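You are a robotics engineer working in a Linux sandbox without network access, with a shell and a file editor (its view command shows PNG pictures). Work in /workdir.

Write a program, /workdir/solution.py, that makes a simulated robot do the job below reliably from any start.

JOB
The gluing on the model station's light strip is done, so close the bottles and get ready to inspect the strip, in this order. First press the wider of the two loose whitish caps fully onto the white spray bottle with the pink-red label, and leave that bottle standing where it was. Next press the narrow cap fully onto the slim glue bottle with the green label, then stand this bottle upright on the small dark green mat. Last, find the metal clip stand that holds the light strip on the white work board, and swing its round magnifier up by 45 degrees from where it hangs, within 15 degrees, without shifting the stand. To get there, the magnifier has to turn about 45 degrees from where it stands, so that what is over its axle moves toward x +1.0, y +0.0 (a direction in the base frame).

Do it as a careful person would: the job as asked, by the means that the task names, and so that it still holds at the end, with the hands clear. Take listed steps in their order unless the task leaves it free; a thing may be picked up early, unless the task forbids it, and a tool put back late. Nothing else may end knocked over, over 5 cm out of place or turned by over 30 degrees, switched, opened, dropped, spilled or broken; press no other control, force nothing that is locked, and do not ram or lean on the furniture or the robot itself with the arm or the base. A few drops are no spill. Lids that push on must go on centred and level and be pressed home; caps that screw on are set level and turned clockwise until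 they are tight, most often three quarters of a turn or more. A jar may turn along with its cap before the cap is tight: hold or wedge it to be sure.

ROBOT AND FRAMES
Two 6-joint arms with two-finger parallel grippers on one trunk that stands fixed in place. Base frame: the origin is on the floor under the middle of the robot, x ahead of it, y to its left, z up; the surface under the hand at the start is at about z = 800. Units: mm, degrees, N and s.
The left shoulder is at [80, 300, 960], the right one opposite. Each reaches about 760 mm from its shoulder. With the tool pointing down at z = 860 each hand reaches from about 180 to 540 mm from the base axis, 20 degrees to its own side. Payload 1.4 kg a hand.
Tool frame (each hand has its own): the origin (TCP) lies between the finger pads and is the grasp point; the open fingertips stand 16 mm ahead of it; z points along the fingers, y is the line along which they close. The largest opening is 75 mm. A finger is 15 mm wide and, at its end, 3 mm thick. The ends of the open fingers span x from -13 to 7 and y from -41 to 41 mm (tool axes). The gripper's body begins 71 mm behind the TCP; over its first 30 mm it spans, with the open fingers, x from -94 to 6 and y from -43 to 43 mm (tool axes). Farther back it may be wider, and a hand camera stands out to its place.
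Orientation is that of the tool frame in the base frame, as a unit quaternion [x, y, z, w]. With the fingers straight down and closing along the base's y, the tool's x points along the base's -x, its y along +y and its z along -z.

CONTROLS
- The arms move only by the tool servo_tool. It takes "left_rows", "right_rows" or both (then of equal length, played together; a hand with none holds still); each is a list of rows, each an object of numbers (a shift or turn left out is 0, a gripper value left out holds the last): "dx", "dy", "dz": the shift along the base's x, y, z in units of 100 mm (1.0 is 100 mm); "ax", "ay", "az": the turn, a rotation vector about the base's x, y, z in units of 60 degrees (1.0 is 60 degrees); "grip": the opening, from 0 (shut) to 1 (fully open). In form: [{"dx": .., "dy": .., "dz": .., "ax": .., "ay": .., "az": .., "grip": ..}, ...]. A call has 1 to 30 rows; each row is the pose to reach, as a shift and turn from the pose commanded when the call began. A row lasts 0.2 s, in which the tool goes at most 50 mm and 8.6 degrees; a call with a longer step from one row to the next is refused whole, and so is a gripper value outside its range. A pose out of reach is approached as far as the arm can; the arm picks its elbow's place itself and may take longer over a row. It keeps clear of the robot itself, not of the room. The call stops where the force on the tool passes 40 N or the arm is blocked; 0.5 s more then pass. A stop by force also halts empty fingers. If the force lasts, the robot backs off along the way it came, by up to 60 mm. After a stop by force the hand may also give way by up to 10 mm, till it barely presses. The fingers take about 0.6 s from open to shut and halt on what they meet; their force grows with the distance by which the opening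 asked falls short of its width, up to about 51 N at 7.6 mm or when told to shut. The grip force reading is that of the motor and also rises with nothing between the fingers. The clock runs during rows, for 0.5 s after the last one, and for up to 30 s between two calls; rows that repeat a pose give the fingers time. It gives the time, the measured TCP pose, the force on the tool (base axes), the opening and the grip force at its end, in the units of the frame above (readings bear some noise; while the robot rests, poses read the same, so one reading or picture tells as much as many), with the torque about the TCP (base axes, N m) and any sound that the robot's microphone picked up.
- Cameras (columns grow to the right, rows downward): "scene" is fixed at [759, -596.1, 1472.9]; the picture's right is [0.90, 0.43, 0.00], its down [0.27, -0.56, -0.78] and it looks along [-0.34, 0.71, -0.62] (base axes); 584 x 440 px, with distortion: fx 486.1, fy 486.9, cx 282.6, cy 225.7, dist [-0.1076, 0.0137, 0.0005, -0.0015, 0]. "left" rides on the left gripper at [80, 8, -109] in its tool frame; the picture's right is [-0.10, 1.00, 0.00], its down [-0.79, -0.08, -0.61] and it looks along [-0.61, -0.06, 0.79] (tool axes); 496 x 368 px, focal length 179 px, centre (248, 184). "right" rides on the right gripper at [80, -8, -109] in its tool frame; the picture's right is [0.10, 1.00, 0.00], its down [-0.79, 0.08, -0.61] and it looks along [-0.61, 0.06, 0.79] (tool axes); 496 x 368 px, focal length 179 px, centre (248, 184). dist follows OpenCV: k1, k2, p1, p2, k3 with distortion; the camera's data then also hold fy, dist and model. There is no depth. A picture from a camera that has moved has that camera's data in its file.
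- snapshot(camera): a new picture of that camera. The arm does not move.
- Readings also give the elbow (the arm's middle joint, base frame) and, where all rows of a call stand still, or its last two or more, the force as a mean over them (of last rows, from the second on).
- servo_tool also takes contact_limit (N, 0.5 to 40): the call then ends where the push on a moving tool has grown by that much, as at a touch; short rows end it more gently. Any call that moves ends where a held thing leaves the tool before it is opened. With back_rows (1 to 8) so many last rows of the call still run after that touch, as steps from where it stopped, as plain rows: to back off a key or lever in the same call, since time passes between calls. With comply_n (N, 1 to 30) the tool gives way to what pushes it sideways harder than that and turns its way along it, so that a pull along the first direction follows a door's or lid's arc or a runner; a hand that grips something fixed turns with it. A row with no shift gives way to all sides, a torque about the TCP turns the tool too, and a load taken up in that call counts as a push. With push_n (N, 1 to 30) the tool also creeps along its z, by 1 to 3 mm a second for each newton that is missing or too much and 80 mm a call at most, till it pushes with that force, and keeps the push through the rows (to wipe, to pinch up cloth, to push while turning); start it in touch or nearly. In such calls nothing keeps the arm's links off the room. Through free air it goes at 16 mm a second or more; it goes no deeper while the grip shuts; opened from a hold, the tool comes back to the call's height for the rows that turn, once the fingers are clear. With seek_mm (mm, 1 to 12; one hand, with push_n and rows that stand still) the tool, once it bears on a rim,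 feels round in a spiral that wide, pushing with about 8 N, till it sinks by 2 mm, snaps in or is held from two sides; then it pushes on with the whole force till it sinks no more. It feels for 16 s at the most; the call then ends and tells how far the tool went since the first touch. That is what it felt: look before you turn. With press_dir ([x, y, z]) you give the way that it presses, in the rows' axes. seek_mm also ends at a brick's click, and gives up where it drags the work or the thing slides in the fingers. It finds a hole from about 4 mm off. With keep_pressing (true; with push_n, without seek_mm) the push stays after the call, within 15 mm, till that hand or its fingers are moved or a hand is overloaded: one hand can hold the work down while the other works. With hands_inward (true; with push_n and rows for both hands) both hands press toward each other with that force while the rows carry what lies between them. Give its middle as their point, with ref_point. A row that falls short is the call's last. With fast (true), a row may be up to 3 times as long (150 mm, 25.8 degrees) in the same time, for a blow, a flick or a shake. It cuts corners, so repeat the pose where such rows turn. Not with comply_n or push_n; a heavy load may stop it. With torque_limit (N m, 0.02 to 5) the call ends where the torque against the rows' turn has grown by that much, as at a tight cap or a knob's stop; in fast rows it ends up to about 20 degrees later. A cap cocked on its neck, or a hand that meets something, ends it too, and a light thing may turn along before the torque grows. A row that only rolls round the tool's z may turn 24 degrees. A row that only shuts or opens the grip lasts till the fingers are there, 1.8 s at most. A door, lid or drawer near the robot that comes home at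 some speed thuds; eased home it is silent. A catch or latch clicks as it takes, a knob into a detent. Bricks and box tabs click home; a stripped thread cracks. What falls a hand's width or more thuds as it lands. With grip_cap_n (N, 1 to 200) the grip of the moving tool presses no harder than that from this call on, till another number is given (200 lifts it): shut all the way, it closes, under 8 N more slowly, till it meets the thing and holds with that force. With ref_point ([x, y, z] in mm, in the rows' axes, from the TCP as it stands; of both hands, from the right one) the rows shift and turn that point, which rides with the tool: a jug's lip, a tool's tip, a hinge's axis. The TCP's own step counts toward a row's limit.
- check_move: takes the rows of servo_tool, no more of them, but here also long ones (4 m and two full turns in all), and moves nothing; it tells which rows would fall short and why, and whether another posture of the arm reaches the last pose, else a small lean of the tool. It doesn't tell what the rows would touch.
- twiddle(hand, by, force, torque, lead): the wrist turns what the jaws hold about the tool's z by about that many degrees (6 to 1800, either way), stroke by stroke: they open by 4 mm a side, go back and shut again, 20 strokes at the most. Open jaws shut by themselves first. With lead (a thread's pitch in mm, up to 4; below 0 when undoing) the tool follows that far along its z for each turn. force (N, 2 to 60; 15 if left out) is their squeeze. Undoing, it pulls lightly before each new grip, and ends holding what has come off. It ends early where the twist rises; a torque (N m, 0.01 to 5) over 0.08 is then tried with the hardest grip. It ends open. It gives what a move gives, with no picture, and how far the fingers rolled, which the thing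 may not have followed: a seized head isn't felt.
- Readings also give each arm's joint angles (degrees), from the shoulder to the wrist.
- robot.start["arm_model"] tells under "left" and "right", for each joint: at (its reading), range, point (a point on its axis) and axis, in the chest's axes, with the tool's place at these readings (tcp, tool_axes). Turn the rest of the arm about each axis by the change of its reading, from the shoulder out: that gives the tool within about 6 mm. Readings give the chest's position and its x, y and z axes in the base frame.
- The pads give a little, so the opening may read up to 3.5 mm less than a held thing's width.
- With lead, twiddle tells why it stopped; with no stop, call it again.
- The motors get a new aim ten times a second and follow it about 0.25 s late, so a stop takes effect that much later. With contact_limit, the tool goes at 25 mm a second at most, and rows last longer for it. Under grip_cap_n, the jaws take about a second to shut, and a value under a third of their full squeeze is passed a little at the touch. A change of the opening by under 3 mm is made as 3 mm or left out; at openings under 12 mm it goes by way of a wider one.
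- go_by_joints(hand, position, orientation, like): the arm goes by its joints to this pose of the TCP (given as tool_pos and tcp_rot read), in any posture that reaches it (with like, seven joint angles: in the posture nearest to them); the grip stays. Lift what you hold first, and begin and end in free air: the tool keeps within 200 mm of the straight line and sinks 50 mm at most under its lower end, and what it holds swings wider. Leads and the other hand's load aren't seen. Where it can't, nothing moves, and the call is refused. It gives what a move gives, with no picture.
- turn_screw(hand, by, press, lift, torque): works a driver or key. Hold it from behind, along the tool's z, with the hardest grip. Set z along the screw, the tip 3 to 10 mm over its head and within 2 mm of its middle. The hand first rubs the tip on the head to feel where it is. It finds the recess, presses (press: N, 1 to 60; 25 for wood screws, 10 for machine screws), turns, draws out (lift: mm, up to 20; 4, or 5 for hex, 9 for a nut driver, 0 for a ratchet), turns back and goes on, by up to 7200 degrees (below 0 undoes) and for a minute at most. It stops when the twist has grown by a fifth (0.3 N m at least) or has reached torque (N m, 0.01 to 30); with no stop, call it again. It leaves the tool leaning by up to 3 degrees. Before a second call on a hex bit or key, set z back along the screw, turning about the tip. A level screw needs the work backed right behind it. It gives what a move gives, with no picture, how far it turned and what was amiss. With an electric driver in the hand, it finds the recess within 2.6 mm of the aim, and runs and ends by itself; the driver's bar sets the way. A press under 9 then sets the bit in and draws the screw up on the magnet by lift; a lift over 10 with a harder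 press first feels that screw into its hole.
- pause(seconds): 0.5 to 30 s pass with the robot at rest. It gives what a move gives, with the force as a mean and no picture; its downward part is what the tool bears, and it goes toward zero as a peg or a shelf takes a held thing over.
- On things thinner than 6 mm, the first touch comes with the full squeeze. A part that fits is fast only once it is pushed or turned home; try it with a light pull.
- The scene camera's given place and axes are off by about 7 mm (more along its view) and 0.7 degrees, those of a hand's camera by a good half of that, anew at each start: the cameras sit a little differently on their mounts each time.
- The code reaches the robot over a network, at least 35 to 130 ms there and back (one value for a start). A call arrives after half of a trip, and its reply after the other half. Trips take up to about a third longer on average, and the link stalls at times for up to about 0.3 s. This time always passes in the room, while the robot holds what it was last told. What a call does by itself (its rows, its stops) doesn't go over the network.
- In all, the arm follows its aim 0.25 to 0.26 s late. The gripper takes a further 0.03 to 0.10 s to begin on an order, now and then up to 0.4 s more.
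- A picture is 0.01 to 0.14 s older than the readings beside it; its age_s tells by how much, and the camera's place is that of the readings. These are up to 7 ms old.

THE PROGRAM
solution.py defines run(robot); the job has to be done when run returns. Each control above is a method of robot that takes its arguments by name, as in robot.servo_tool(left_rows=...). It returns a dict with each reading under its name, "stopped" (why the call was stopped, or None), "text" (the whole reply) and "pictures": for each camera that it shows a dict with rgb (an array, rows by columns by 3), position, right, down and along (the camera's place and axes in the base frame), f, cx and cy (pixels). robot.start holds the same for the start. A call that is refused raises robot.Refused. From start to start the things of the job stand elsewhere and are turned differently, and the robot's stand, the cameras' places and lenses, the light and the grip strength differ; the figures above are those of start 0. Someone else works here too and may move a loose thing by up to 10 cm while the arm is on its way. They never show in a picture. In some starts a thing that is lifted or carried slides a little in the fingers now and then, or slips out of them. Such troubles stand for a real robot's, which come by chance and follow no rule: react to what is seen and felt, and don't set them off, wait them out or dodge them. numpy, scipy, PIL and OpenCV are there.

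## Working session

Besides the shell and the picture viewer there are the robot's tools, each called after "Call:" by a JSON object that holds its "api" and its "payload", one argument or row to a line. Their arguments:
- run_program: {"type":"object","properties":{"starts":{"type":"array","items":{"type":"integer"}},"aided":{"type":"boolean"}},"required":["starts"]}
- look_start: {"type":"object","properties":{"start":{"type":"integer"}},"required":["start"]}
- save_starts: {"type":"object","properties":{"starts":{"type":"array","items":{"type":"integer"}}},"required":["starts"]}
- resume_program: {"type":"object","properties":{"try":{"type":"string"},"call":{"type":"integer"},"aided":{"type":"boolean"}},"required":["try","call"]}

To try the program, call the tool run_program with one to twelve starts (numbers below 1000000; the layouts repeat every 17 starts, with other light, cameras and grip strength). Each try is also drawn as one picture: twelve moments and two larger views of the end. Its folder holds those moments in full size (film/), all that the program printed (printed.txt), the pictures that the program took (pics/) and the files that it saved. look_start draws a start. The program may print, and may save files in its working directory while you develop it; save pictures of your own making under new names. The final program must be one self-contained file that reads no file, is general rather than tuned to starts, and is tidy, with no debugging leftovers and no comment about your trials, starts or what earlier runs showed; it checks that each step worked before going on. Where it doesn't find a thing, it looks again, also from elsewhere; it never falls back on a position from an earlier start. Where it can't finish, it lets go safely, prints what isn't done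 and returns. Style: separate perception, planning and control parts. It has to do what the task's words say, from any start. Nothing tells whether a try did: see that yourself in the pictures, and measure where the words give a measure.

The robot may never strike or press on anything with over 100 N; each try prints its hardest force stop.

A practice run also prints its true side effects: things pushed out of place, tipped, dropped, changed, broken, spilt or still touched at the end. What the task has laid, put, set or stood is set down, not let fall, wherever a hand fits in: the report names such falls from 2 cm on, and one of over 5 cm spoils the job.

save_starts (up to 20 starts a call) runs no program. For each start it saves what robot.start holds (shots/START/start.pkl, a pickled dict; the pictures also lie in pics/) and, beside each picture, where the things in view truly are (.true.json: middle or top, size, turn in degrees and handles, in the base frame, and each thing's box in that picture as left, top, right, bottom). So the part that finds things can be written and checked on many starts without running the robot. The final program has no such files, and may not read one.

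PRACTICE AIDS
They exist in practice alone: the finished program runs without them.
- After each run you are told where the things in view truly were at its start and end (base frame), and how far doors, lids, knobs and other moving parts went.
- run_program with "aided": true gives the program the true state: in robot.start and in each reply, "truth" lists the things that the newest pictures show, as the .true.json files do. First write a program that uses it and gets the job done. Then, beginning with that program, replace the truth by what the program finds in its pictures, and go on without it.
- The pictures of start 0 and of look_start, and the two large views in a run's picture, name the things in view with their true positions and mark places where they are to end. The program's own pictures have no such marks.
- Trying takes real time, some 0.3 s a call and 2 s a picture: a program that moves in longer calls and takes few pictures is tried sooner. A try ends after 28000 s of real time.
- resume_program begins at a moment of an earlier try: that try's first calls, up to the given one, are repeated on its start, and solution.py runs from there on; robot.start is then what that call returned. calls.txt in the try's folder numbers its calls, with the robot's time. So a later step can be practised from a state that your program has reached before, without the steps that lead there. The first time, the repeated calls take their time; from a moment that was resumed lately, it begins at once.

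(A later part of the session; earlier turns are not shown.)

```bash
cd /workdir; cat src/26_bench.py src/30_plan.py
```

```text
@dataclass
class Vantage:
    """A pose from which the magnifier is watched, and what it showed before the first touch."""

    pose: tuple
    view: View
    ring: Magnifier
    parallax: np.ndarray  # how far from its place as seen from here the hand finds the magnifier


class Bench:
    """What has been seen on the bench so far."""

    def __init__(self):
        self.shapes = [SPRAY.bottle, GLUE.bottle, SPRAY.cap, GLUE.cap]  # all that stands loose, the larger first
        self.bodies = {}
        self.mat = None
        self.magnifier = None

    def put(self, body):
        self.shapes = sorted([shape for shape in self.shapes if shape.name != body.name] + [body.shape],
                             key=lambda shape: -shape.height)
        self.bodies[body.name] = body

    def take(self, name):
        self.shapes = [shape for shape in self.shapes if shape.name != name]
        self.bodies.pop(name, None)

    def locate_all(self, views):
        """Place everything by what these pictures agree on. Returns the names of the things not found."""
        views, missing = [view.copy() for view in views], set()
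        for shape in self.shapes:
            body, matches = locate(views, shape)
            if body is None:
                missing.add(shape.name)
                continue
            self.bodies[shape.name] = body
            for view, match in zip(views, matches):
                view.cover_body(match or body, 2.0)
        return missing

    def refresh(self, view):
        """Measure anew all that stands in plain view. Returns the names of the things found."""
        view, found = view.copy(), set()
        for shape in self.shapes:
            known = self.bodies.get(shape.name)
            if known is None:
                continue
            if view.share_seen(known) > 0.5 and view.depth(known.middle) < 420:
                body = refind(view, known, 25.0) or refind(view, known, 125.0)
                if body is not None:
                    self.bodies[shape.name] = body
                    found.add(shape.name)
            view.cover_body(self.bodies[shape.name], 1.5)
        return found

    def cover_others(self, view, name):
        for body in self.bodies.values():
            if body.name != name:
                view.cover_body(body, 1.5)

    def obstacles(self, *ignored):
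        """Upright cylinders that hold what is in the way: rows of x, y, top and radius."""
        rows = [np.r_[body.point(height), radius] for body in self.bodies.values() if body.name not in ignored
                for radius, height in body.shape.profile]
        if self.mat is not None:
            for setback, top in WORK_BOARD:
                middle = self.mat.middle + self.mat.across * (MAT_SIZE[1] / 2 + setback + 5000)
                rows.append(np.r_[middle[:2], BENCH_HEIGHT + top, 5000])
        if self.magnifier is not None:
            rows.append(np.r_[self.magnifier.hinge + 20 * UP, 35])
            if "magnifier" not in ignored:
                rows.append(np.r_[self.magnifier.middle + RING_RADIUS * UP, RING_RADIUS + 2])
        return np.array(rows).reshape(-1, 4)


# ======================================================================================================================
# Planning
# ======================================================================================================================

class Setback(Exception):
    """Something did not go as expected, so the step has to be begun anew."""


class Kinematics:
    """Forward and inverse kinematics of one arm in the base frame."""

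    MOVING = [0, 1, 3, 4, 5, 6]

    def __init__(self, model, chest_position, chest_axes):
        to_base = np.array(chest_axes, float).T
        self.zero = np.array(model["at"], float)[self.MOVING]
        self.limits = np.array(model["range"], float)[self.MOVING]
        self.points = np.array(model["point"], float)[self.MOVING] @ to_base.T + chest_position
        self.axes = unit(np.array(model["axis"], float)[self.MOVING] @ to_base.T)
        self.tcp = to_base @ np.array(model["tcp"], float) + chest_position
        self.tool = Rotation.from_matrix(to_base @ np.array(model["tool_axes"], float).T).as_matrix()

    def chain(self, joints):
        """Tool position and axes, and each joint's point and axis."""
        steps = turn(self.axes * (joints - self.zero)[:, None])
        rotation, shift, points, axes = np.eye(3), np.zeros(3), [], []
        for step, point, axis in zip(steps, self.points, self.axes):
            points.append(rotation @ point + shift)
            axes.append(rotation @ axis)
            rotation = rotation @ step
            shift = points[-1] - rotation @ point
        return rotation @ self.tcp + shift, rotation @ self.tool, np.array(points), np.array(axes)

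    def forward(self, joints):
        return self.chain(joints)[:2]

    def slack(self, joints):
        """How much farther the arm could stretch."""
        shoulder, elbow, wrist = self.chain(joints)[2][1:4]
        return length(elbow - shoulder) + length(wrist - elbow) - length(wrist - shoulder)

    def inverse(self, position, rotation, seed, margin, offsets=0.0):
        """Joint angles for a pose, this far inside their ranges; None if it is out of reach."""
        low, high = self.limits[:, 0] + margin, self.limits[:, 1] - margin
        low[2] += 3 * margin
        joints = np.array(seed, float)
        for _ in range(40):
            at, axes_now, points, axes = self.chain(joints + offsets)
            error = np.r_[position - at, 200 * np.radians(turn_of(rotation @ axes_now.T))]
            if length(error) < 0.02:
                return joints
            jacobian = np.vstack([np.cross(axes, at - points).T, 200 * axes.T])
            step = np.degrees(np.linalg.solve(jacobian.T @ jacobian + 25 * np.eye(6), jacobian.T @ error))
            moved = np.clip(joints + step * min(1.0, 20 / np.abs(step).max()), low, high)
            if np.abs(moved - joints).max() < 1e-3:
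                break
            joints = moved
        return None


FULL_OPENING = 75.0
CAMERA_PLACE = np.array([80.0, 0.0, -109.0])
LOOKOUT_HEIGHT = BENCH_HEIGHT + 165.0  # the fingers pass well over the bottles
EASY_SLACK, STROKE_SLACK, LEAST_SLACK = 25.0, 18.0, 6.0  # an arm that is nearly stretched out does not move true
EASY_REACH = 570.0
GRIP_LEAD = 4.0  # a cap's axis lies this far ahead of the tool's point, in the middle of the pads


def hand_spheres(opening, held=None):
    """Spheres that hold a hand, its camera and its load: rows of x, y, z and radius in tool axes."""
    rows = [(80, 0, -112, 24), (50, 0, -125, 14), (20, 0, -135, 14),
            (-44, 0, -115, 40), (-44, 0, -160, 42), (-90, 0, -166, 40)]
    rows += [(x, y, -82, 17) for x in (-79, -44, -9) for y in (-42, -14, 14, 42)]
    for z in (13, 6, -2, -10, -20, -30, -42, -54):
        back = np.interp(-z, -FINGER_BACK[1:, 2], FINGER_BACK[1:, 0])
        radius = max(2.5, np.interp(-z, -FINGER_FRONT[:, 2], FINGER_FRONT[:, 1]) / 2)
        rows += [(x, side * (opening / 2 + radius), z, radius)
                 for side in (-1, 1) for x in np.linspace(back + radius, 7 - radius, 3)]
    if held is not None:
        radius = held.shape.radius
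        rows += [(*held.point(height), radius) for height in np.linspace(radius / 2, held.shape.height - radius / 2, 6)]
    return np.array(rows, float)


def placed_spheres(spheres, poses):
    return np.vstack([np.c_[position + spheres[:, :3] @ rotation.T, spheres[:, 3]] for position, rotation in poses])


def clearance(spheres, obstacles):
    """The least gap between spheres and upright cylinders."""
    if not len(obstacles):
        return np.inf
    beside = np.linalg.norm(spheres[:, None, :2] - obstacles[:, :2], axis=-1) - obstacles[:, 3]
    above = spheres[:, None, 2] - obstacles[:, 2]
    return float((np.hypot(np.maximum(beside, 0), np.maximum(above, 0)) - spheres[:, 3:]).min())


def sight_cost(pose, body, obstacles):
    """A cost for the loose things that come near the hand camera's line of sight through a body, or hide it."""
    eye, radius = pose[0] + pose[1] @ CAMERA_PLACE, body.shape.radius
    points = body.middle + np.arange(-150.0, 101.0, 5.0)[:, None] * unit(body.middle - eye)
    points = points[points[:, 2] > BENCH_HEIGHT]
    sight, loose = np.c_[points, np.full(len(points), radius)], obstacles[obstacles[:, 3] < 20]
    hidden = max(-clearance(sight, loose[loose[:, 2] > BENCH_HEIGHT + 45]) / radius, 0)
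    return 0.7 * max(8 - clearance(sight, loose), 0) + 80 * hidden ** 2


def failure_cost(arm, pose):
    """A cost for being like a pose in which this hand has had a setback."""
    return sum(20.0 for position, rotation in arm.failed_poses
               if length(position - pose[0]) < 60 and abs(turn_of(rotation @ pose[1].T)[2]) < 18)


def straight(start, goal, step):
    """Poses along the straight way from one pose to another, at most step mm and a quarter as many degrees apart."""
    swing = turn_of(goal[1] @ start[1].T)
    count = max(1, int(np.ceil(max(length(goal[0] - start[0]), 4 * length(swing)) / step)))
    shares = np.arange(1, count + 1) / count
    return [(start[0] + share * (goal[0] - start[0]), turn(share * swing) @ start[1]) for share in shares]


def shifted(pose, shift):
    return pose[0] + shift, pose[1]


def plan_route(arm, goal, obstacles, step, wanted=25.0):
    """Poses that take a hand clear of everything to a goal: directly, else by way of a height or a side step."""
    start, spheres = arm.pose, hand_spheres(arm.opening, arm.held)
    at_ends = min(clearance(placed_spheres(spheres, [pose]), obstacles) for pose in (start, goal))
    aside = np.cross(UP, unit(level(goal[0] - start[0])))
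    ways = [[goal]]
    for bend in (-180, -120, -60, 60, 120, 180):
        halfway = (start[0] + goal[0]) / 2 + bend * aside, turn(turn_of(goal[1] @ start[1].T) / 2) @ start[1]
        ways.append([halfway, goal])
    for height, back in lattice(BENCH_HEIGHT + np.array([80, 110, 140, 170, 200, 230]), [0, 40, 80, 130]):
        rises = [max(height - pose[0][2], 0) for pose in (start, goal)]
        ways.append([shifted(pose, rise * UP - min(back, 2 * rise) * heading(arm.bearing(pose[0])))
                     for pose, rise in zip((start, goal), rises)] + [goal])
    routes = []
    for way in ways:
        poses = [pose for leg in zip([start] + way, way) for pose in straight(*leg, step)]
        gaps = np.array([clearance(placed_spheres(spheres, [pose]), obstacles) for pose in poses])
        from_ends = np.array([min(length(pose[0] - start[0]), length(pose[0] - goal[0])) for pose in poses])
        shortfall = np.maximum(np.minimum(wanted, at_ends + from_ends / 4) - gaps, 0).max()
        if gaps.min() > min(at_ends - 2, 3):
            climb = max(pose[0][2] for pose in poses) - max(start[0][2], goal[0][2])
            routes.append((len(poses) * step + 40 * shortfall + (1 if arm.held is None else 4) * max(climb, 0), poses))
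    for _, poses in sorted(routes, key=lambda route: route[0]):
        if arm.trace(poses) is not None:
            return poses
    raise Setback(f"the {arm.name} hand has no clear way")


def plan_lookout(arm, point, distance=50.0, body=None, obstacles=None):
    """A pose over the bottles' height, short of a point, from which the camera sees it and the body there well."""
    options = []
    for swerve, back, pitch in lattice(span(60, 20), [0, 40, 80, 120, 160], [30, 35, 40]):
        yaw = arm.bearing(point) + swerve
        pose = level(point) - (distance + back) * heading(yaw) + LOOKOUT_HEIGHT * UP, tool_rotation(yaw, pitch)
        hidden = 0.0 if body is None else 3 * sight_cost(pose, body, obstacles)
        options.append((0.4 * abs(swerve) + 0.15 * back + 0.1 * pitch + hidden + failure_cost(arm, pose), pose))
    for _, pose in sorted(options, key=lambda option: option[0]):
        if arm.solve(*pose, margin=5.0) is not None:
            return pose
    raise Setback(f"the {arm.name} hand cannot get a view")


def opening_for(shape):
    return 2 * shape.radius + (22 if shape.radius > 10 else 16)


def grip_pose(foot, height, rotation):
    """The pose that has an upright thing in the middle of the pads, at this height over its foot."""
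    return foot + height * UP - GRIP_LEAD * unit(level(rotation[:, 2])), rotation


def plan_stance(arm, body, height, pitch, opening, obstacles, rise, push=0.0):
    """The best way to turn a hand at this pitch for work on a body, coming down by rise: its cost and its rotation."""
    spheres, stances = hand_spheres(opening), []
    for swerve in range(-84, 85, 12):
        pose = grip_pose(body.foot, height, tool_rotation(arm.bearing(body.foot) + swerve, pitch))
        poses = [shifted(pose, up * UP) for up in (0, rise / 2, rise)]
        gap = clearance(placed_spheres(spheres, poses), obstacles)
        if gap > 3:
            hidden = max(sight_cost(pose, body, obstacles) for pose in poses[::2])
            stances.append((0.2 * abs(swerve) + 1.5 * max(20 - gap, 0) + hidden + failure_cost(arm, pose), pose))
    best = np.inf, None
    for cost, pose in sorted(stances, key=lambda stance: stance[0]):
        raised = arm.solve(*shifted(pose, rise * UP)) if cost < best[0] else None
        if raised is not None and arm.can_push(pose, push):
            slack = arm.kinematics.slack(raised)
            cost += 0.02 * max(length(level(pose[0] - arm.base)) - 450, 0) + 2 * max(EASY_SLACK - slack, 0)
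            if slack > LEAST_SLACK and cost < best[0]:
                best = cost, pose[1]
    return best


def plan_cap_pick(arm, cap, closure, pitch, obstacles):
    return plan_stance(arm, cap, closure.grip_height, pitch, opening_for(cap.shape), obstacles, rise=28.0)


def plan_cap_press(arm, bottle, closure, pitch, obstacles):
    rise = closure.bottle.height - closure.seat + 15
    return plan_stance(arm, bottle, closure.seat + closure.grip_height, pitch, opening_for(closure.cap), obstacles,
                       rise=rise, push=PRESS_LIMIT)


def plan_capping(arms, closure, bench, favoured=None):
    """The arm and the pitch that suit both the cap and its bottle best."""
    cap, bottle = bench.bodies[closure.cap.name], bench.bodies[closure.bottle.name]
    options = [(abs(pitch - 30) * 1.5 - 25 * (arm is favoured)
                + plan_cap_pick(arm, cap, closure, pitch, bench.obstacles(cap.name))[0]
                + plan_cap_press(arm, bottle, closure, pitch, bench.obstacles(cap.name, bottle.name))[0], arm, pitch)
               for arm in arms for pitch in (25, 30, 35, 40, 45)]
    cost, arm, pitch = min(options, key=lambda option: option[0])
    if cost == np.inf:
        raise Setback(f"no hand can bring the {cap.name} to its bottle")
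    return arm, pitch


def ledge_error(arm, closure, foot):
    """How far a bottle stands from this foot along the line of sight, by the ledge on which the held cap rests."""
    rim = arm.load.foot
    excess = min((rim[2] - foot[2] - ledge for ledge in closure.ledges), key=abs, default=0.0)
    sight = rim - arm.eye
    return 0.85 * np.clip(excess, -4.0, 6.0) * sight / sight[2] if abs(excess) < 8 else np.zeros(3)


def plan_bottle_grip(arm, bottle, pitch, obstacles):
    return plan_stance(arm, bottle, CARRY_GRIP_HEIGHT, pitch, opening_for(bottle.shape), obstacles, rise=30.0)


def mat_spots(mat):
    """Places on the mat, each with a cost for lying off its middle."""
    return [(0.3 * abs(along) + 0.5 * abs(across), mat.middle + along * mat.along + across * mat.across)
            for along, across in lattice(span(40, 20), [-24, -12, 0])]


def relay_spots(bottle, taker, bench):
    """Free places on the bare bench where the taker has a bottle in easy reach, each with a cost for the way there."""
    others = np.array([body.foot for body in bench.bodies.values() if body.name != bottle.name])
    feet = bottle.foot + lattice(span(210, 30), span(210, 30), [0.0])
    return [(0.2 * length(foot - bottle.foot), foot) for foot in feet
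            if length(level(foot - taker.base)) < EASY_REACH and foot[0] > BENCH_MIDDLE[0] - 100
            and (foot - bench.mat.middle) @ bench.mat.across < -MAT_SIZE[1] / 2 - 70
            and np.linalg.norm(level(others - foot), axis=1).min() > 100]


def plan_spot(arm, shape, pitch, spots, obstacles):
    """The best of these spots for a bottle: its cost, the foot's place and the hand's rotation."""
    best = np.inf, None, None
    for spot_cost, foot in sorted(spots, key=lambda spot: spot[0])[:20]:
        if spot_cost < best[0]:
            cost, rotation = plan_bottle_grip(arm, Body(shape, foot, UP), pitch, obstacles)
            best = min(best, (cost + spot_cost, foot, rotation), key=lambda spot: spot[0])
    return best


def plan_carry(arms, bottle, spots, obstacles):
    """The cost, the arm and the pitch that suit both a bottle and one of these spots best."""
    best = np.inf, None, None
    for pitch in (45, 50, 40, 55):
        for arm in arms:
            cost = abs(pitch - 45) + plan_bottle_grip(arm, bottle, pitch, obstacles)[0]
            if cost < best[0]:
                cost += plan_spot(arm, bottle.shape, pitch, spots, obstacles)[0]
                best = min(best, (cost, arm, pitch), key=lambda option: option[0])
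    return best


def plan_ring_view(arm, point, distance, yaw):
    """A pose whose camera, just over the bottles' height, sees the magnifier at a slant, so that its rim is bold."""
    for back in distance + np.array([0, 30, 60, 90]):
        pose = level(point) - back * heading(yaw) + (LOOKOUT_HEIGHT + 15) * UP, tool_rotation(yaw, 55)
        if arm.solve(*pose, margin=5.0) is not None:
            return pose
    raise Setback(f"the {arm.name} hand cannot get a view")


def ring_grip_pose(ring, rotation, back=0.0):
    """The pose with the jaws across the magnifier, or this far short of it."""
    return ring.middle + rotation @ [3.0, 0.0, 2.0 - back], rotation


def plan_stroke(arm, pose, ring, goal, drag=0.0 * UP):
    """Angles and poses that turn the gripped magnifier toward the goal and drag its stand, while the arm has slack."""
    stroke, pivot = [], ring.hinge + PIVOT_SHIFT
    count = 1 + int(max(abs(goal - ring.angle) / 4, length(drag) / 2.5))
    for index, angle in enumerate(np.linspace(ring.angle, goal, count + 1)[1:], 1):
        swung = turn(HINGE_AXIS * (angle - ring.angle))
        shift = min(2.5 * index, length(drag)) * unit(drag) - BEAR_DOWN * min(index / 3, 1) * UP
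        turned = pivot + swung @ (pose[0] - pivot) + shift + SIDE_LEAD * (angle - ring.angle) * HINGE_AXIS, swung @ pose[1]
        joints = arm.solve(*turned, margin=7.0)
        if joints is None or index > 2 and arm.kinematics.slack(joints) < STROKE_SLACK:
            break
        stroke.append((angle, turned))
    return stroke


def plan_ring_grip(arm, ring, goal, obstacles):
    """How to turn the hand for a grip on the magnifier: just flat enough to reach the goal, if there is room."""
    bench_height = ring.hinge[2] + RING_ARM[2] - RING_HEIGHT + BENCH_HEIGHT
    obstacles = np.vstack([obstacles[obstacles[:, 3] < 20], [0, 0, bench_height, 5000]])
    best, best_left = None, np.inf
    for pitch in range(56, 120, 2):
        pose = ring_grip_pose(ring, ring.swung @ tool_rotation(RING_YAW, pitch))
        if clearance(placed_spheres(hand_spheres(FULL_OPENING), [pose]), obstacles) > 14 and arm.solve(*pose) is not None:
            left = min((abs(goal - angle) for angle, _ in plan_stroke(arm, pose, ring, goal)), default=np.inf)
            if left < best_left:
                best, best_left = pose[1], left
    if best is None:
        raise Setback("the magnifier is out of reach")
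    return best
```

```bash
cd /workdir; cat src/40_arm.py
```

```text
# ======================================================================================================================
# Control
# ======================================================================================================================

class Arm:
    """One arm with its gripper and camera. Its poses are the readings, corrected by what its camera has shown."""

    FRICTION_LAG = np.array([0.2, 0.55, 0.45, 0.38, 0.25, 0.2])  # how far each joint stays behind its aim
    STIFFNESS = np.radians([80.0, 80.0, 80.0, 10.0, 10.0, 10.0]) * 1000  # N mm for each degree

    def __init__(self, robot, name):
        start = robot.start
        self.robot, self.name = robot, name
        self.kinematics = Kinematics(start["arm_model"][name], start["chest position"], start["chest axes"])
        self.base = self.kinematics.points[0]
        self.side = np.sign(self.base[1])
        self.offsets, self.offset_covariance = np.zeros(6), np.eye(3) * 3.0 ** 2
        self.held = None  # the body between the jaws, in tool axes
        self.held_width = 0.0
        self.snapped = False  # whether a cap was heard to go home, and not to come off again
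        self.failed_poses = []
        self.read(start)
        self.aim, self.aim_known = self.joints, True
        self.entry = self.aim  # the aim with which the last travel ended
        view = View(start["pictures"][name])
        tcp, rotation = self.pose
        self.camera_position, self.camera_rotation = (view.position - tcp) @ rotation, rotation.T @ view.rotation
        self.camera_checked = False
        self.check_camera(view)

    def read(self, reply):
        rough = np.array(reply[f"{self.name}_joint angles"], float)[Kinematics.MOVING]
        rotation = Rotation.from_quat(reply[f"{self.name}_tcp_rot"]).as_matrix()
        exact = self.kinematics.inverse(np.array(reply[f"{self.name}_tool_pos"], float), rotation, rough, -5.0)
        self.joints = exact if exact is not None and np.abs(exact - rough).max() < 2 else rough
        self.opening = float(reply[f"{self.name}_gripper_width"])
        self.listen(reply)

    def listen(self, reply):
        for sound in re.findall("snap|pop", str(reply.get("heard", ""))):
            self.snapped = sound == "snap"

    @property
    def pose(self):
        return self.kinematics.forward(self.joints + self.offsets)

    @property
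    def load(self):
        """The held body in the base frame."""
        return self.held.placed(*self.pose)

    @property
    def eye(self):
        tcp, rotation = self.pose
        return tcp + rotation @ self.camera_position

    @property
    def load_lost(self):
        return self.held is not None and self.opening < self.held_width - 3.5

    def pose_for_load(self, foot, rotation):
        """The pose, turned about like this, in which the held body stands upright on that foot."""
        rotation = turn_onto(rotation @ self.held.axis, UP) @ rotation
        return foot - rotation @ self.held.foot, rotation

    def bearing(self, point):
        return yaw_of(point - self.base)

    def spheres(self):
        """Spheres that hold the whole arm."""
        points = self.kinematics.chain(self.joints + self.offsets)[2]
        links = np.vstack([np.linspace(a, b, 9) for a, b in zip(points[:4], points[1:5])])
        hand = placed_spheres(hand_spheres(self.opening, self.held), [self.pose])
        return np.vstack([np.c_[links, np.full(len(links), 50.0)], hand + [0, 0, 0, 8]])

    def solve(self, position, rotation, seed=None, margin=3.0):
        """The joint readings at which the tool truly has this pose, or None."""
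        seed = np.r_[-self.bearing(position), self.kinematics.zero[1:]] if seed is None else seed
        return self.kinematics.inverse(position, rotation, seed, margin, self.offsets)

    def trace(self, poses, margin=1.5):
        """The joint readings along a row of poses, or None if one is out of reach."""
        path = [self.joints]
        for pose in poses:
            path.append(self.solve(*pose, path[-1], margin))
            if path[-1] is None:
                return None
        return path[1:]

    def bend_for(self, joints, point, force):
        """How far ahead of these joints to aim so that the tool exerts this force at this point."""
        _, _, points, axes = self.kinematics.chain(joints + self.offsets)
        return np.cross(axes, point - points) @ force / self.STIFFNESS

    def can_push(self, pose, force):
        joints = self.solve(*pose)
        if joints is None:
            return False
        aim = joints + self.bend_for(joints, pose[0], -force * UP)
        return bool(np.all((aim > self.kinematics.limits[:, 0] + 1) & (aim < self.kinematics.limits[:, 1] - 1)))

    def mount(self, view):
        view.position, view.rotation = self.eye, self.pose[1] @ self.camera_rotation

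    def check_camera(self, view):
        """Find the camera's true place on the hand from its view of the open fingers."""
        error, quality = camera_mount_error(view, *self.pose, self.opening)
        if quality > 0.6:
            self.camera_position, self.camera_checked = self.camera_position + error, True
            self.mount(view)

    def look(self):
        """A new view from this hand's camera; if it holds something, also a check of where that sits in the jaws."""
        reply = self.robot.snapshot(camera=self.name)
        self.listen(reply)
        view = View(reply["pictures"][self.name])
        self.mount(view)
        if not self.camera_checked and self.opening > 60 and self.held is None:
            self.check_camera(view)
        cover_gripper(view, *self.pose, self.opening)
        if self.held is not None:
            self.check_load(view)
            view.cover_body(self.load)
        return view

    def check_load(self, view):
        """Make sure that the load is still there, and note where a cap sits in the jaws."""
        if self.load_lost:
            raise Setback(f"the {self.held.name} has slipped out of the jaws")
        if not self.held.shape.is_bottle:
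            local = view.copy()
            local.position, local.rotation = self.camera_position, self.camera_rotation
            self.held = track_held(local, self.held)

    def learn_plumb(self, view, bottle, doubt=0.3):
        """Correct the wrist's offsets, and the view, so that a standing bottle is upright. Returns that bottle."""
        seen = bottle.relative_to(*self.pose)
        axes = self.kinematics.chain(self.joints + self.offsets)[3][3:, :2].T
        spread = self.offset_covariance + np.eye(3) * 0.2 ** 2
        noise = 2 * bottle.tilt_covariance + np.eye(2) * doubt ** 2
        gain = spread @ axes.T @ np.linalg.inv(axes @ spread @ axes.T + noise)
        self.offsets[3:] += gain @ np.degrees(np.cross(bottle.axis, UP))[:2]
        self.offset_covariance = spread - gain @ axes @ spread
        self.mount(view)
        return seen.placed(*self.pose)

    def play(self, aims, opening=None, **options):
        """Run through joint aims, a row each unless they lie too far apart."""
        dense = [self.aim]
        for aim in aims:
            (p0, r0), (p1, r1) = self.kinematics.forward(dense[-1]), self.kinematics.forward(aim)
            count = 1 + int(max(length(p1 - p0) / 45, length(turn_of(r1 @ r0.T)) / 7.5))
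            dense += list(np.linspace(dense[-1], aim, count + 1)[1:])
        for first in range(1, len(dense), 30):
            origin, axes = self.kinematics.forward(self.aim)
            rows = []
            for aim in dense[first:first + 30]:
                position, rotation = self.kinematics.forward(aim)
                values = np.r_[(position - origin) / 100, turn_of(rotation @ axes.T) / 60]
                rows.append(dict(zip(("dx", "dy", "dz", "ax", "ay", "az"), values.tolist())))
                if opening is not None:
                    rows[-1]["grip"] = float(np.clip(opening / FULL_OPENING, 0, 1))
            try:
                reply = self.robot.servo_tool(**{f"{self.name}_rows": rows}, **options)
            except self.robot.Refused as refusal:
                raise Setback(f"a move was refused: {refusal}") from refusal
            self.read(reply)
            self.aim = aim
            if reply["stopped"]:
                self.aim, self.aim_known = self.joints, False
                raise Setback(f"the {self.name} arm was stopped: {reply['stopped']}")

    def follow(self, poses, loaded=False):
        """Take the tool through these poses, aiming each joint ahead by its friction lag, or by all it lags now."""
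        path = self.trace(poses, margin=0.5)
        if path is None:
            raise Setback(f"a pose is out of the {self.name} arm's reach")
        aims, lead = [], np.clip(self.aim - self.joints, -self.FRICTION_LAG, self.FRICTION_LAG)
        sag = np.clip(self.aim - self.joints - lead, -1.5, 1.5) if loaded else 0.0
        for before, joints in zip([self.joints] + path, path):
            lead = np.clip(lead + 6 * (joints - before), -self.FRICTION_LAG, self.FRICTION_LAG)
            aims.append(joints + lead + sag)
        self.play(aims)
        return lead

    def travel(self, goal, obstacles, step=28.0):
        """Go through free air to a pose, easing into it."""
        poses = plan_route(self, goal, obstacles, step)
        lead = self.follow(poses[:-1] + straight(([self.pose] + poses)[-2], goal, step / 3))
        if not self.aim_known:
            self.aim, self.aim_known = self.joints + lead, True
        self.entry = self.aim

    def back_out(self):
        """Go back to where the last travel ended."""
        self.play(list(np.linspace(self.aim, self.entry, 7)[1:]))

    def slide(self, position, rotation=None, step=4.0):
        """Go slowly and straight to a pose close by."""
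        start = self.pose
        self.follow(straight(start, (position, start[1] if rotation is None else rotation), step))

    def push(self, pose, lead, force):
        """Aim so that the held body is pressed down with this force while the tool has this pose."""
        joints = self.solve(*pose, self.joints, 0.5)
        if joints is None:
            raise Setback(f"the {self.name} arm cannot press there")
        aim = joints + lead + self.bend_for(joints, self.held.placed(*pose).foot, -force * UP)
        count = 1 + int(length(self.kinematics.forward(aim)[0] - self.kinematics.forward(self.aim)[0]) / 8)
        self.play(list(np.linspace(self.aim, aim, count + 1)[1:]) + [aim] * 3)

    def open_to(self, opening):
        self.held = None
        self.play([self.aim] * 2, opening)

    def shut(self, force):
        self.play([self.aim] * 2, 0.0, grip_cap_n=force)
```

```bash
cd /workdir; cat src/50_job.py
```

```text
class Job:
    """The steps of the job, each with its checks."""

    ATTEMPTS = 4
    CAP_GRIP, BOTTLE_GRIP, RING_GRIP = 22.0, 12.0, 14.0
    PRESS_GRIPS = {12: 38.0, 18: 55.0}  # the harder the push on a cap, the harder the grip that it needs
    # Places for the left hand to look round from, mirrored for the right: x, y, yaw and pitch.
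    SURVEY_PLACES = [(340, 200, -20, 20), (450, 230, -45, 30), (290, 140, -30, 10), (330, 340, 10, 20)]

    def __init__(self, robot):
        self.robot = robot
        self.arms = [Arm(robot, "left"), Arm(robot, "right")]
        self.bench = Bench()
        self.surveys = 0
        self.retries = 0  # of the step under way
        self.taken_at = None  # the pose in which the last thing was gripped
        self.vantage = None

    def do(self):
        steps = [("find the things", self.find_station, self.start_over),
                 ("cap the spray bottle", lambda: self.close(SPRAY), self.start_over),
                 ("cap the glue bottle", lambda: self.close(GLUE), self.start_over),
                 ("stand the glue bottle on the mat", self.stand_on_mat, self.start_over),
                 ("swing the magnifier up", self.raise_magnifier, self.clear_hands)]
        for arm in self.arms:
            arm.slide(level(arm.pose[0]) + LOOKOUT_HEIGHT * UP, tool_rotation(0, 10), step=20.0)
        for index, step in enumerate(steps):
            if not self.attempt(*step):
                print("Not done:", "; ".join(name for name, _, _ in steps[index:]))
                break
        else:
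            print("All done.")
        self.attempt("clear the hands", self.clear_hands, self.clear_hands)

    def attempt(self, name, step, recover):
        """Try a step a few times, recovering after each setback. Tells whether it worked."""
        for self.retries in range(self.ATTEMPTS):
            try:
                if self.retries:
                    recover()
                step()
                return True
            except (Setback, ValueError) as setback:
                print(f"While trying to {name}: {setback}.")
                for arm in self.arms:
                    arm.failed_poses.append(arm.pose)
        return False

    def start_over(self):
        self.clear_hands()
        self.survey()

    # ---- Moving about and looking ----

    def obstacles(self, arm, *ignored):
        other = next(other for other in self.arms if other is not arm)
        position, rotation = other.pose
        hand = [np.r_[point[:2], 2000, 75] for point in (position, position + rotation @ CAMERA_PLACE)]
        return np.vstack([self.bench.obstacles(*ignored), hand])

    def go(self, arm, pose, *ignored):
        arm.travel(pose, self.obstacles(arm, *ignored), 28.0 if arm.held is None else 16.0)

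    def rest(self, *arms):
        for arm in arms:
            pose = np.array([310.0, 400.0 * arm.side, LOOKOUT_HEIGHT + 35]), tool_rotation(20 * arm.side, 20)
            if length(arm.pose[0] - pose[0]) > 30:
                self.go(arm, pose)

    def make_room_for(self, arm):
        self.rest(*[other for other in self.arms if other is not arm])

    def nearest_arm(self, point):
        """The arm that is nearest to a point, once the other is out of its way."""
        arm = min(self.arms, key=lambda arm: length(point - arm.base))
        self.make_room_for(arm)
        return arm

    def clear_hands(self):
        for arm in self.arms:
            if arm.held is not None:
                self.put_aside(arm)
        self.rest(*self.arms)

    def scene_view(self):
        view = View(self.robot.snapshot(camera="scene")["pictures"]["scene"])
        for arm in self.arms:
            view.cover_spheres(arm.spheres())
        return view

    def survey(self):
        """Place all loose things and the mat, looking from one place after another while any is missing."""
        self.rest(*self.arms)
        views = [self.scene_view()]
        self.bench.mat = self.bench.mat or find_mat(views[0], 1.0)
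        for _ in self.SURVEY_PLACES:
            x, y, yaw, pitch = self.SURVEY_PLACES[self.surveys % len(self.SURVEY_PLACES)]
            self.surveys += 1
            for arm in self.arms:
                arm.open_to(FULL_OPENING)
                self.go(arm, (np.array([x, y * arm.side, LOOKOUT_HEIGHT + 25]), tool_rotation(yaw * arm.side, pitch)))
                views.append(arm.look())
                bottle = find_any_bottle(views[-1], self.bench.shapes)
                if bottle is not None:
                    arm.learn_plumb(views[-1], bottle, doubt=1.2)
                self.bench.mat = self.bench.mat or find_mat(views[-1], 1.1)
            self.rest(*self.arms)
            if not self.bench.locate_all(views[:1] + views[1:][-4:]) and self.bench.mat:
                return
        self.bench.mat = self.bench.mat or find_mat(self.scene_view(), 0.7)
        unseen = [shape.name for shape in self.bench.shapes if shape.name not in self.bench.bodies]
        if unseen or not self.bench.mat:
            raise Setback("could not find the " + " and the ".join(unseen or ["mat"]))

    def look_over(self, arm, name):
        """Bring a hand's camera over a thing, and measure it and all around it."""
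        for _ in range(3):
            expected, distance = self.bench.bodies[name], 50.0 if arm.held is None else 10.0
            self.go(arm, plan_lookout(arm, expected.foot, distance, expected, self.bench.obstacles(name)))
            view, pose = arm.look(), arm.pose
            found = [self.bench.bodies[name] for name in self.bench.refresh(view)]
            bottles = [body for body in found if body.shape.is_bottle and body.tilt_covariance is not None]
            if bottles:
                arm.learn_plumb(view, min(bottles, key=lambda bottle: np.trace(bottle.tilt_covariance)))
            for body in found:
                self.bench.put(Body(body.shape, body.relative_to(*pose).placed(*arm.pose).foot, UP))
            if name not in [body.name for body in found]:
                raise Setback(f"the {name} is not where it was seen")
            if length(level(self.bench.bodies[name].foot - expected.foot)) < 35:
                return self.bench.bodies[name]
        raise Setback(f"the {name} does not stay in one place")

    def measure(self, arm, name, plumb=False, in_clutter=False):
        """Measure a standing thing from close by."""
        view, known = arm.look(), self.bench.bodies[name]
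        self.bench.cover_others(view, name)
        if in_clutter:
            body = fit_in_clutter(view, known, 15.0)
        else:
            body = fit_body(view, known, search=12.0, tilt_sd=2.0 if known.shape.is_bottle else 0.5)
        if body.quality < 0.4 or body.seen < 0.2 or length(body.foot - known.foot) > 25:
            raise Setback(f"the {name} is not where it was")
        if plumb:
            body = arm.learn_plumb(view, body)
        self.bench.put(Body(body.shape, body.foot, UP))
        return body

    # ---- Picking up and setting down ----

    def pick(self, arm, name, rotation, heights, width, force):
        """Come down on a thing by these heights of the tool over its foot, grip it and lift it."""
        body = self.bench.bodies[name]
        arm.open_to(opening_for(body.shape))
        self.go(arm, grip_pose(body.foot, heights[0], rotation))
        try:
            body = self.straddle(arm, name, rotation, heights)
            arm.shut(force)
            if abs(arm.opening - width) > 3.5:
                raise Setback(f"the jaws did not close on the {name}")
        except Setback:
            arm.open_to(opening_for(body.shape))
            arm.back_out()
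            raise
        seen = Body(body.shape, body.foot, UP).relative_to(*arm.pose)
        arm.held, arm.held_width = Body(body.shape, seen.foot * [1, 0, 1], unit(seen.axis * [1, 0, 1])), arm.opening
        self.bench.take(name)
        self.taken_at = arm.pose
        arm.slide(arm.pose[0] + 20 * UP)
        arm.look()

    def straddle(self, arm, name, rotation, heights):
        """Lower the open jaws round a thing, measuring it at each height. Returns it as last measured."""
        is_bottle = self.bench.bodies[name].shape.is_bottle  # taken from the side, so seen against the room
        leeway = np.array([3.0, 1.5, 3.0]) if is_bottle else 1.0
        for height in heights[1:]:
            arm.slide(*grip_pose(self.measure(arm, name, in_clutter=is_bottle).foot, height, rotation))
        for tolerance in (1.5, 1.5, 2.0, 2.0, 3.0, 3.0):
            body = self.measure(arm, name, in_clutter=is_bottle)
            position = grip_pose(body.foot, heights[-1], rotation)[0]
            if length((position - arm.pose[0]) * [1, 1, 0.7] @ rotation / leeway) < tolerance:
                return body
            arm.slide(position, rotation, step=1.0)
        raise Setback(f"the jaws do not get round the {name}")

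    def set_down(self, arm, surface):
        """Lower the held thing until the surface bears it, and let it go."""
        (position, rotation), stalls = arm.pose, 0
        while stalls < 2:
            if arm.load_lost or arm.load.foot[2] < surface - 25:
                raise Setback(f"nothing bears the {arm.held.name}")
            height = arm.pose[0][2]
            position = position - 3 * UP
            arm.slide(position, rotation, step=1.5)
            progress, lag = height - arm.pose[0][2], arm.pose[0][2] - position[2]
            stalls = stalls + 1 if progress < 1.5 and lag > 4.5 or lag > 12 else 0
        arm.slide(arm.pose[0] - 1.5 * UP)
        self.bench.put(Body(arm.held.shape, arm.load.foot, UP))
        self.let_go(arm)

    def let_go(self, arm):
        arm.open_to(opening_for(arm.held.shape))
        arm.slide(arm.pose[0] + 30 * UP, step=8.0)

    def put_aside(self, arm):
        """Put the held thing back where it was taken, unless it has slipped out."""
        arm.play([arm.aim] * 2)
        if arm.load_lost:
            self.bench.put(Body(arm.held.shape, level(arm.load.foot) + BENCH_HEIGHT * UP, UP))
            self.let_go(arm)
        else:
            self.go(arm, shifted(self.taken_at, 20 * UP))
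            self.set_down(arm, arm.held.placed(*self.taken_at).foot[2])

    # ---- The steps ----

    def find_station(self):
        if not self.surveys:
            self.survey()
        mat = self.bench.mat
        for along in (160, -160, 400, -400):
            point = mat.middle + along * mat.along
            arm, views = self.nearest_arm(point), []
            for distance, yaw in ((100.0, arm.bearing(point)), (130.0, RING_YAW)):
                self.go(arm, plan_ring_view(arm, point, distance, yaw))
                views.append(arm.look())
            magnifier, score = find_magnifier(views, point)
            if score > 0.5:
                self.bench.magnifier = magnifier
                return
        raise Setback("could not find the magnifier")

    def close(self, closure):
        """Press a cap onto its bottle, and see that the bottle still stands."""
        name = closure.bottle.name
        if closure.cap.name in self.bench.bodies:
            arm, pitch = self.choose_arm(closure)
            self.fetch_cap(arm, closure, pitch)
            self.fit_cap(arm, closure, pitch)
            self.bench.put(Body(closure.bottle.topped_by(closure.cap, closure.seat), self.bench.bodies[name].foot, UP))
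            self.let_go(arm)
            self.measure(arm, name)
        else:
            self.look_over(self.nearest_arm(self.bench.bodies[name].foot), name)

    def choose_arm(self, closure):
        """The arm and the pitch for putting a cap on, as planned after that arm has looked the cap and bottle over."""
        arm, pitch = plan_capping(self.arms, closure, self.bench)
        for _ in range(3):
            self.make_room_for(arm)
            for shape in (closure.bottle, closure.cap):
                self.look_over(arm, shape.name)
            looker, (arm, pitch) = arm, plan_capping(self.arms, closure, self.bench, favoured=arm)
            if arm is looker:
                return arm, pitch
        raise Setback(f"neither hand has the {closure.cap.name} in good reach")

    def fetch_cap(self, arm, closure, pitch):
        cap = self.bench.bodies[closure.cap.name]
        rotation = plan_cap_pick(arm, cap, closure, pitch, self.obstacles(arm, cap.name))[1]
        if rotation is None:
            raise Setback(f"the {arm.name} hand cannot get at the {cap.name}")
        heights = [closure.grip_height + rise for rise in (28, 12, 0)]
        self.pick(arm, cap.name, rotation, heights, closure.grip_width, self.CAP_GRIP)

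    def fit_cap(self, arm, closure, pitch):
        """Bring the held cap down on its bottle until it snaps home, correcting the aim by where it lands."""
        bottle = self.look_over(arm, closure.bottle.name)
        rotation = plan_cap_press(arm, bottle, closure, pitch, self.obstacles(arm, bottle.name))[1]
        if rotation is None:
            raise Setback(f"the {arm.name} hand cannot get at the {bottle.name}")
        self.go(arm, arm.pose_for_load(bottle.point(closure.bottle.height + 18), rotation))
        arm.snapped, error = False, np.zeros(3)
        for ahead in (0.0, 0.0, 0.0, -2.5, 2.5, -5.0, 5.0):
            offset = error + ahead * unit(level(rotation[:, 2]))
            try:
                foot = self.centre_cap(arm, closure, rotation, offset)
                if self.lower_cap(arm, closure, rotation, foot):
                    self.seat_cap(arm, closure, rotation, foot)
            except Setback:
                if not arm.snapped:
                    self.lift_cap(arm, closure)
                    raise
            if arm.snapped:
                return
            error = error + ledge_error(arm, closure, foot)
            self.lift_cap(arm, closure)
        raise Setback(f"the {closure.cap.name} does not go down on its bottle")

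    def centre_cap(self, arm, closure, rotation, offset):
        """Bring the held cap just over its bottle, taken to stand off by this offset. Returns the bottle's foot."""
        top = closure.bottle.height
        for tolerance in (0.0, 1.3, 1.3, 1.5, 1.5, 2.0, 2.5, 3.0, 3.5):
            bottle = self.measure(arm, closure.bottle.name, plumb=True)
            foot = bottle.point(top) + offset - top * UP
            miss = foot + top * UP - arm.load.foot
            if length(level(miss)) < tolerance and miss[2] > -11:
                return foot
            arm.slide(*arm.pose_for_load(foot + (top + (7 if tolerance else 10)) * UP, rotation), step=2.0)
        raise Setback(f"the {closure.cap.name} does not come to rest over its bottle")

    def lower_cap(self, arm, closure, rotation, foot):
        """Lower the centred cap to just over its seat. Tells whether its way was free."""
        top = closure.bottle.height
        for height in np.linspace(top + 2, closure.seat + 7, 1 + round((top - closure.seat - 5) / 4)):
            pose = arm.pose_for_load(foot + height * UP, rotation)
            arm.slide(*pose, step=2.0)
            if arm.pose[0][2] - pose[0][2] > 5.5 or length(arm.pose[0] - pose[0]) > 7.5:
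                return False
        return True

    def lift_cap(self, arm, closure):
        """Take the held cap straight up, clear of its bottle."""
        clear = self.bench.bodies[closure.bottle.name].point(closure.bottle.height + 16)
        arm.slide(arm.pose[0] + max(clear[2] - arm.load.foot[2], 0) * UP)

    def seat_cap(self, arm, closure, rotation, foot):
        """Press the lowered cap home; while its rim catches on the neck, raise it a little and try close by."""
        self.press(arm, closure, foot)
        for nudge in (0.0 * UP, *(1.5 * heading(yaw_of(rotation[:, 2]) + direction) for direction in (180, 60, -60))):
            if arm.snapped:
                return
            foot = foot + ledge_error(arm, closure, foot)
            for height in (11, 7):
                arm.slide(*arm.pose_for_load(foot + nudge + (closure.seat + height) * UP, rotation), step=2.0)
            self.press(arm, closure, foot)

    def press(self, arm, closure, foot):
        """Press ever harder while the cap is down at its seat, till just after it snaps home; then ease off."""
        start, rotation = arm.pose
        lead = np.clip(arm.aim - arm.joints, -arm.FRICTION_LAG, arm.FRICTION_LAG)
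        for force in np.arange(2.0, min(closure.first_push + 6 * self.retries, PRESS_LIMIT) + 1, 2.0):
            was_home = arm.snapped
            if force in self.PRESS_GRIPS and not was_home:
                arm.shut(self.PRESS_GRIPS[force])
            arm.push((level(start) + arm.pose[0][2] * UP, rotation), lead, force)
            gap, drift = arm.load.foot[2] - foot[2] - closure.seat, length(level(arm.pose[0] - start))
            if was_home or not -closure.give < gap < (8.0 if force < 6 else 4.5) or drift > 9:
                break
        for force in np.arange(force - 4, 0, -4) if drift < 20 else ():
            arm.push((level(start) + arm.pose[0][2] * UP, rotation), 0.0, force)
        arm.push(arm.pose, 0.0, 0.0)
        if gap < 1.5 and not arm.snapped:
            raise Setback(f"the {closure.cap.name} is down but does not snap home")

    def stand_on_mat(self):
        """Carry the glue bottle to the mat, by way of a place between the hands if no hand reaches both well."""
        name, bench = GLUE.bottle.name, self.bench
        if self.stands_on_mat(name):
            return
        taker = min(self.arms, key=lambda arm: length(bench.mat.middle - arm.base))
        if (length(level(bench.bodies[name].foot - taker.base)) > EASY_REACH + 30
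                and plan_carry(self.arms, bench.bodies[name], mat_spots(bench.mat), bench.obstacles(name))[0] > 40):
            self.carry(name, lambda: relay_spots(bench.bodies[name], taker, bench))
        self.carry(name, lambda: mat_spots(bench.mat))
        if not self.stands_on_mat(name):
            raise Setback(f"the {name} does not stand wholly on the mat")

    def stands_on_mat(self, name):
        bench = self.bench
        if bench.mat.margin(bench.bodies[name].foot) < -15:
            return False
        arm = self.nearest_arm(bench.mat.middle)
        bottle = self.look_over(arm, name)
        bench.mat = find_mat(arm.look(), 1.1) or bench.mat
        return bench.mat.margin(bottle.foot) > bottle.shape.radius + 3

    def carry(self, name, spots):
        """Stand a bottle on the best of the spots that this function gives."""
        _, arm, pitch = plan_carry(self.arms, self.bench.bodies[name], spots(), self.bench.obstacles(name))
        if arm is None:
            raise Setback(f"no hand can carry the {name}")
        self.make_room_for(arm)
        if length(level(self.bench.mat.middle - arm.base)) < 690:
            self.go(arm, plan_lookout(arm, self.bench.mat.middle))
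            self.bench.mat = find_mat(arm.look(), 1.1) or self.bench.mat
        bottle, obstacles = self.look_over(arm, name), self.obstacles(arm, name)
        rotation = plan_bottle_grip(arm, bottle, pitch, obstacles)[1]
        _, foot, final_rotation = plan_spot(arm, bottle.shape, pitch, spots(), obstacles)
        if rotation is None or foot is None:
            raise Setback(f"the {arm.name} hand cannot carry the {name}")
        heights = [CARRY_GRIP_HEIGHT + rise for rise in (30, 0)]
        self.pick(arm, name, rotation, heights, 2 * bottle.shape.radius - 1, self.BOTTLE_GRIP)
        self.go(arm, arm.pose_for_load(foot + 22 * UP, final_rotation))
        arm.look()
        self.set_down(arm, foot[2])

    def raise_magnifier(self):
        """Swing the magnifier up stroke by stroke, checking its angle and its stand's place after each."""
        arm = self.nearest_arm(self.bench.magnifier.middle)
        arm.open_to(FULL_OPENING)
        ring, shift = self.inspect_magnifier(arm) if self.vantage else (self.take_vantage(arm), np.zeros(3))
        for tolerance in (6, 6, 6, 6, 7, 7, 8, 9, 10, 12):
            self.swing(arm, ring, SWING + SWING_SLACK * np.clip((SWING - ring.angle) / 6, -1, 1), -shift)
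            ring, shift = self.inspect_magnifier(arm)
            if abs(ring.angle - SWING) < tolerance and length(shift) < tolerance + 2:
                return
        raise Setback("the magnifier does not stay at its angle with its stand in place")

    def take_vantage(self, arm):
        """Note how the untouched magnifier and its stand look from one pose. Returns the magnifier."""
        for _ in range(2):
            pose = plan_ring_view(arm, self.bench.magnifier.middle, 110.0, RING_YAW + 8)
            self.go(arm, pose)
            view = arm.look()
            ring, score = fit_ring(view, self.bench.magnifier, 25.0)
            if score > 0.42:
                self.bench.magnifier, self.vantage = ring, Vantage(pose, view, ring, np.zeros(3))
                return ring
            self.find_station()
        raise Setback("the magnifier is not where it was")

    def inspect_magnifier(self, arm):
        """The magnifier as it now looks from the vantage, and how far its stand has slid."""
        self.go(arm, self.vantage.pose)
        view = arm.look()
        shift, likeness = measure_stand_shift(self.vantage.view, view, self.vantage.ring)
        ring, score = measure_swing(view, self.vantage.ring.hinge + shift)
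        if likeness < 0.5 or score < 0.42:
            raise Setback("the magnifier's stand is not where it was")
        self.bench.magnifier = ring
        return ring, shift

    def swing(self, arm, seen, goal, drag):
        """Take the magnifier by its rim and turn it about its hinge, as far toward the goal as one stroke goes."""
        ring = Magnifier(seen.hinge + self.vantage.parallax, seen.angle)
        rotation = plan_ring_grip(arm, ring, goal, self.obstacles(arm))
        self.go(arm, ring_grip_pose(ring, rotation, 65.0))
        try:
            for back in (35, 18, 0):
                first_look = not self.vantage.parallax.any()
                found, score = fit_ring(arm.look(), ring, 15.0 if first_look else 8.0)
                if first_look and score < 0.55:
                    raise Setback("lost sight of the magnifier")
                trust = 1.0 if first_look else np.clip((score - 0.5) / 0.4, 0.0, 0.7)
                ring = ring.moved_to(ring.middle + trust * (found.middle - ring.middle))
                self.vantage.parallax = ring.hinge - seen.hinge
                arm.slide(*ring_grip_pose(ring, rotation, back))
            arm.shut(self.RING_GRIP)
            if abs(arm.opening - 2 * RING_RADIUS) > 4:
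                raise Setback("the jaws did not close on the magnifier")
            gripped = (ring.middle - arm.pose[0]) @ arm.pose[1]
            for angle, pose in plan_stroke(arm, arm.pose, ring, goal, drag):
                arm.follow([pose], loaded=True)
                ring = Magnifier(ring.hinge, angle).moved_to(arm.pose[0] + arm.pose[1] @ gripped)
        finally:
            self.bench.magnifier = ring
            arm.open_to(FULL_OPENING)
            arm.slide(*ring_grip_pose(ring, turn(10 * -arm.pose[1][:, 1]) @ arm.pose[1], 65.0), step=8.0)


def run(robot):
    Job(robot).do()
```

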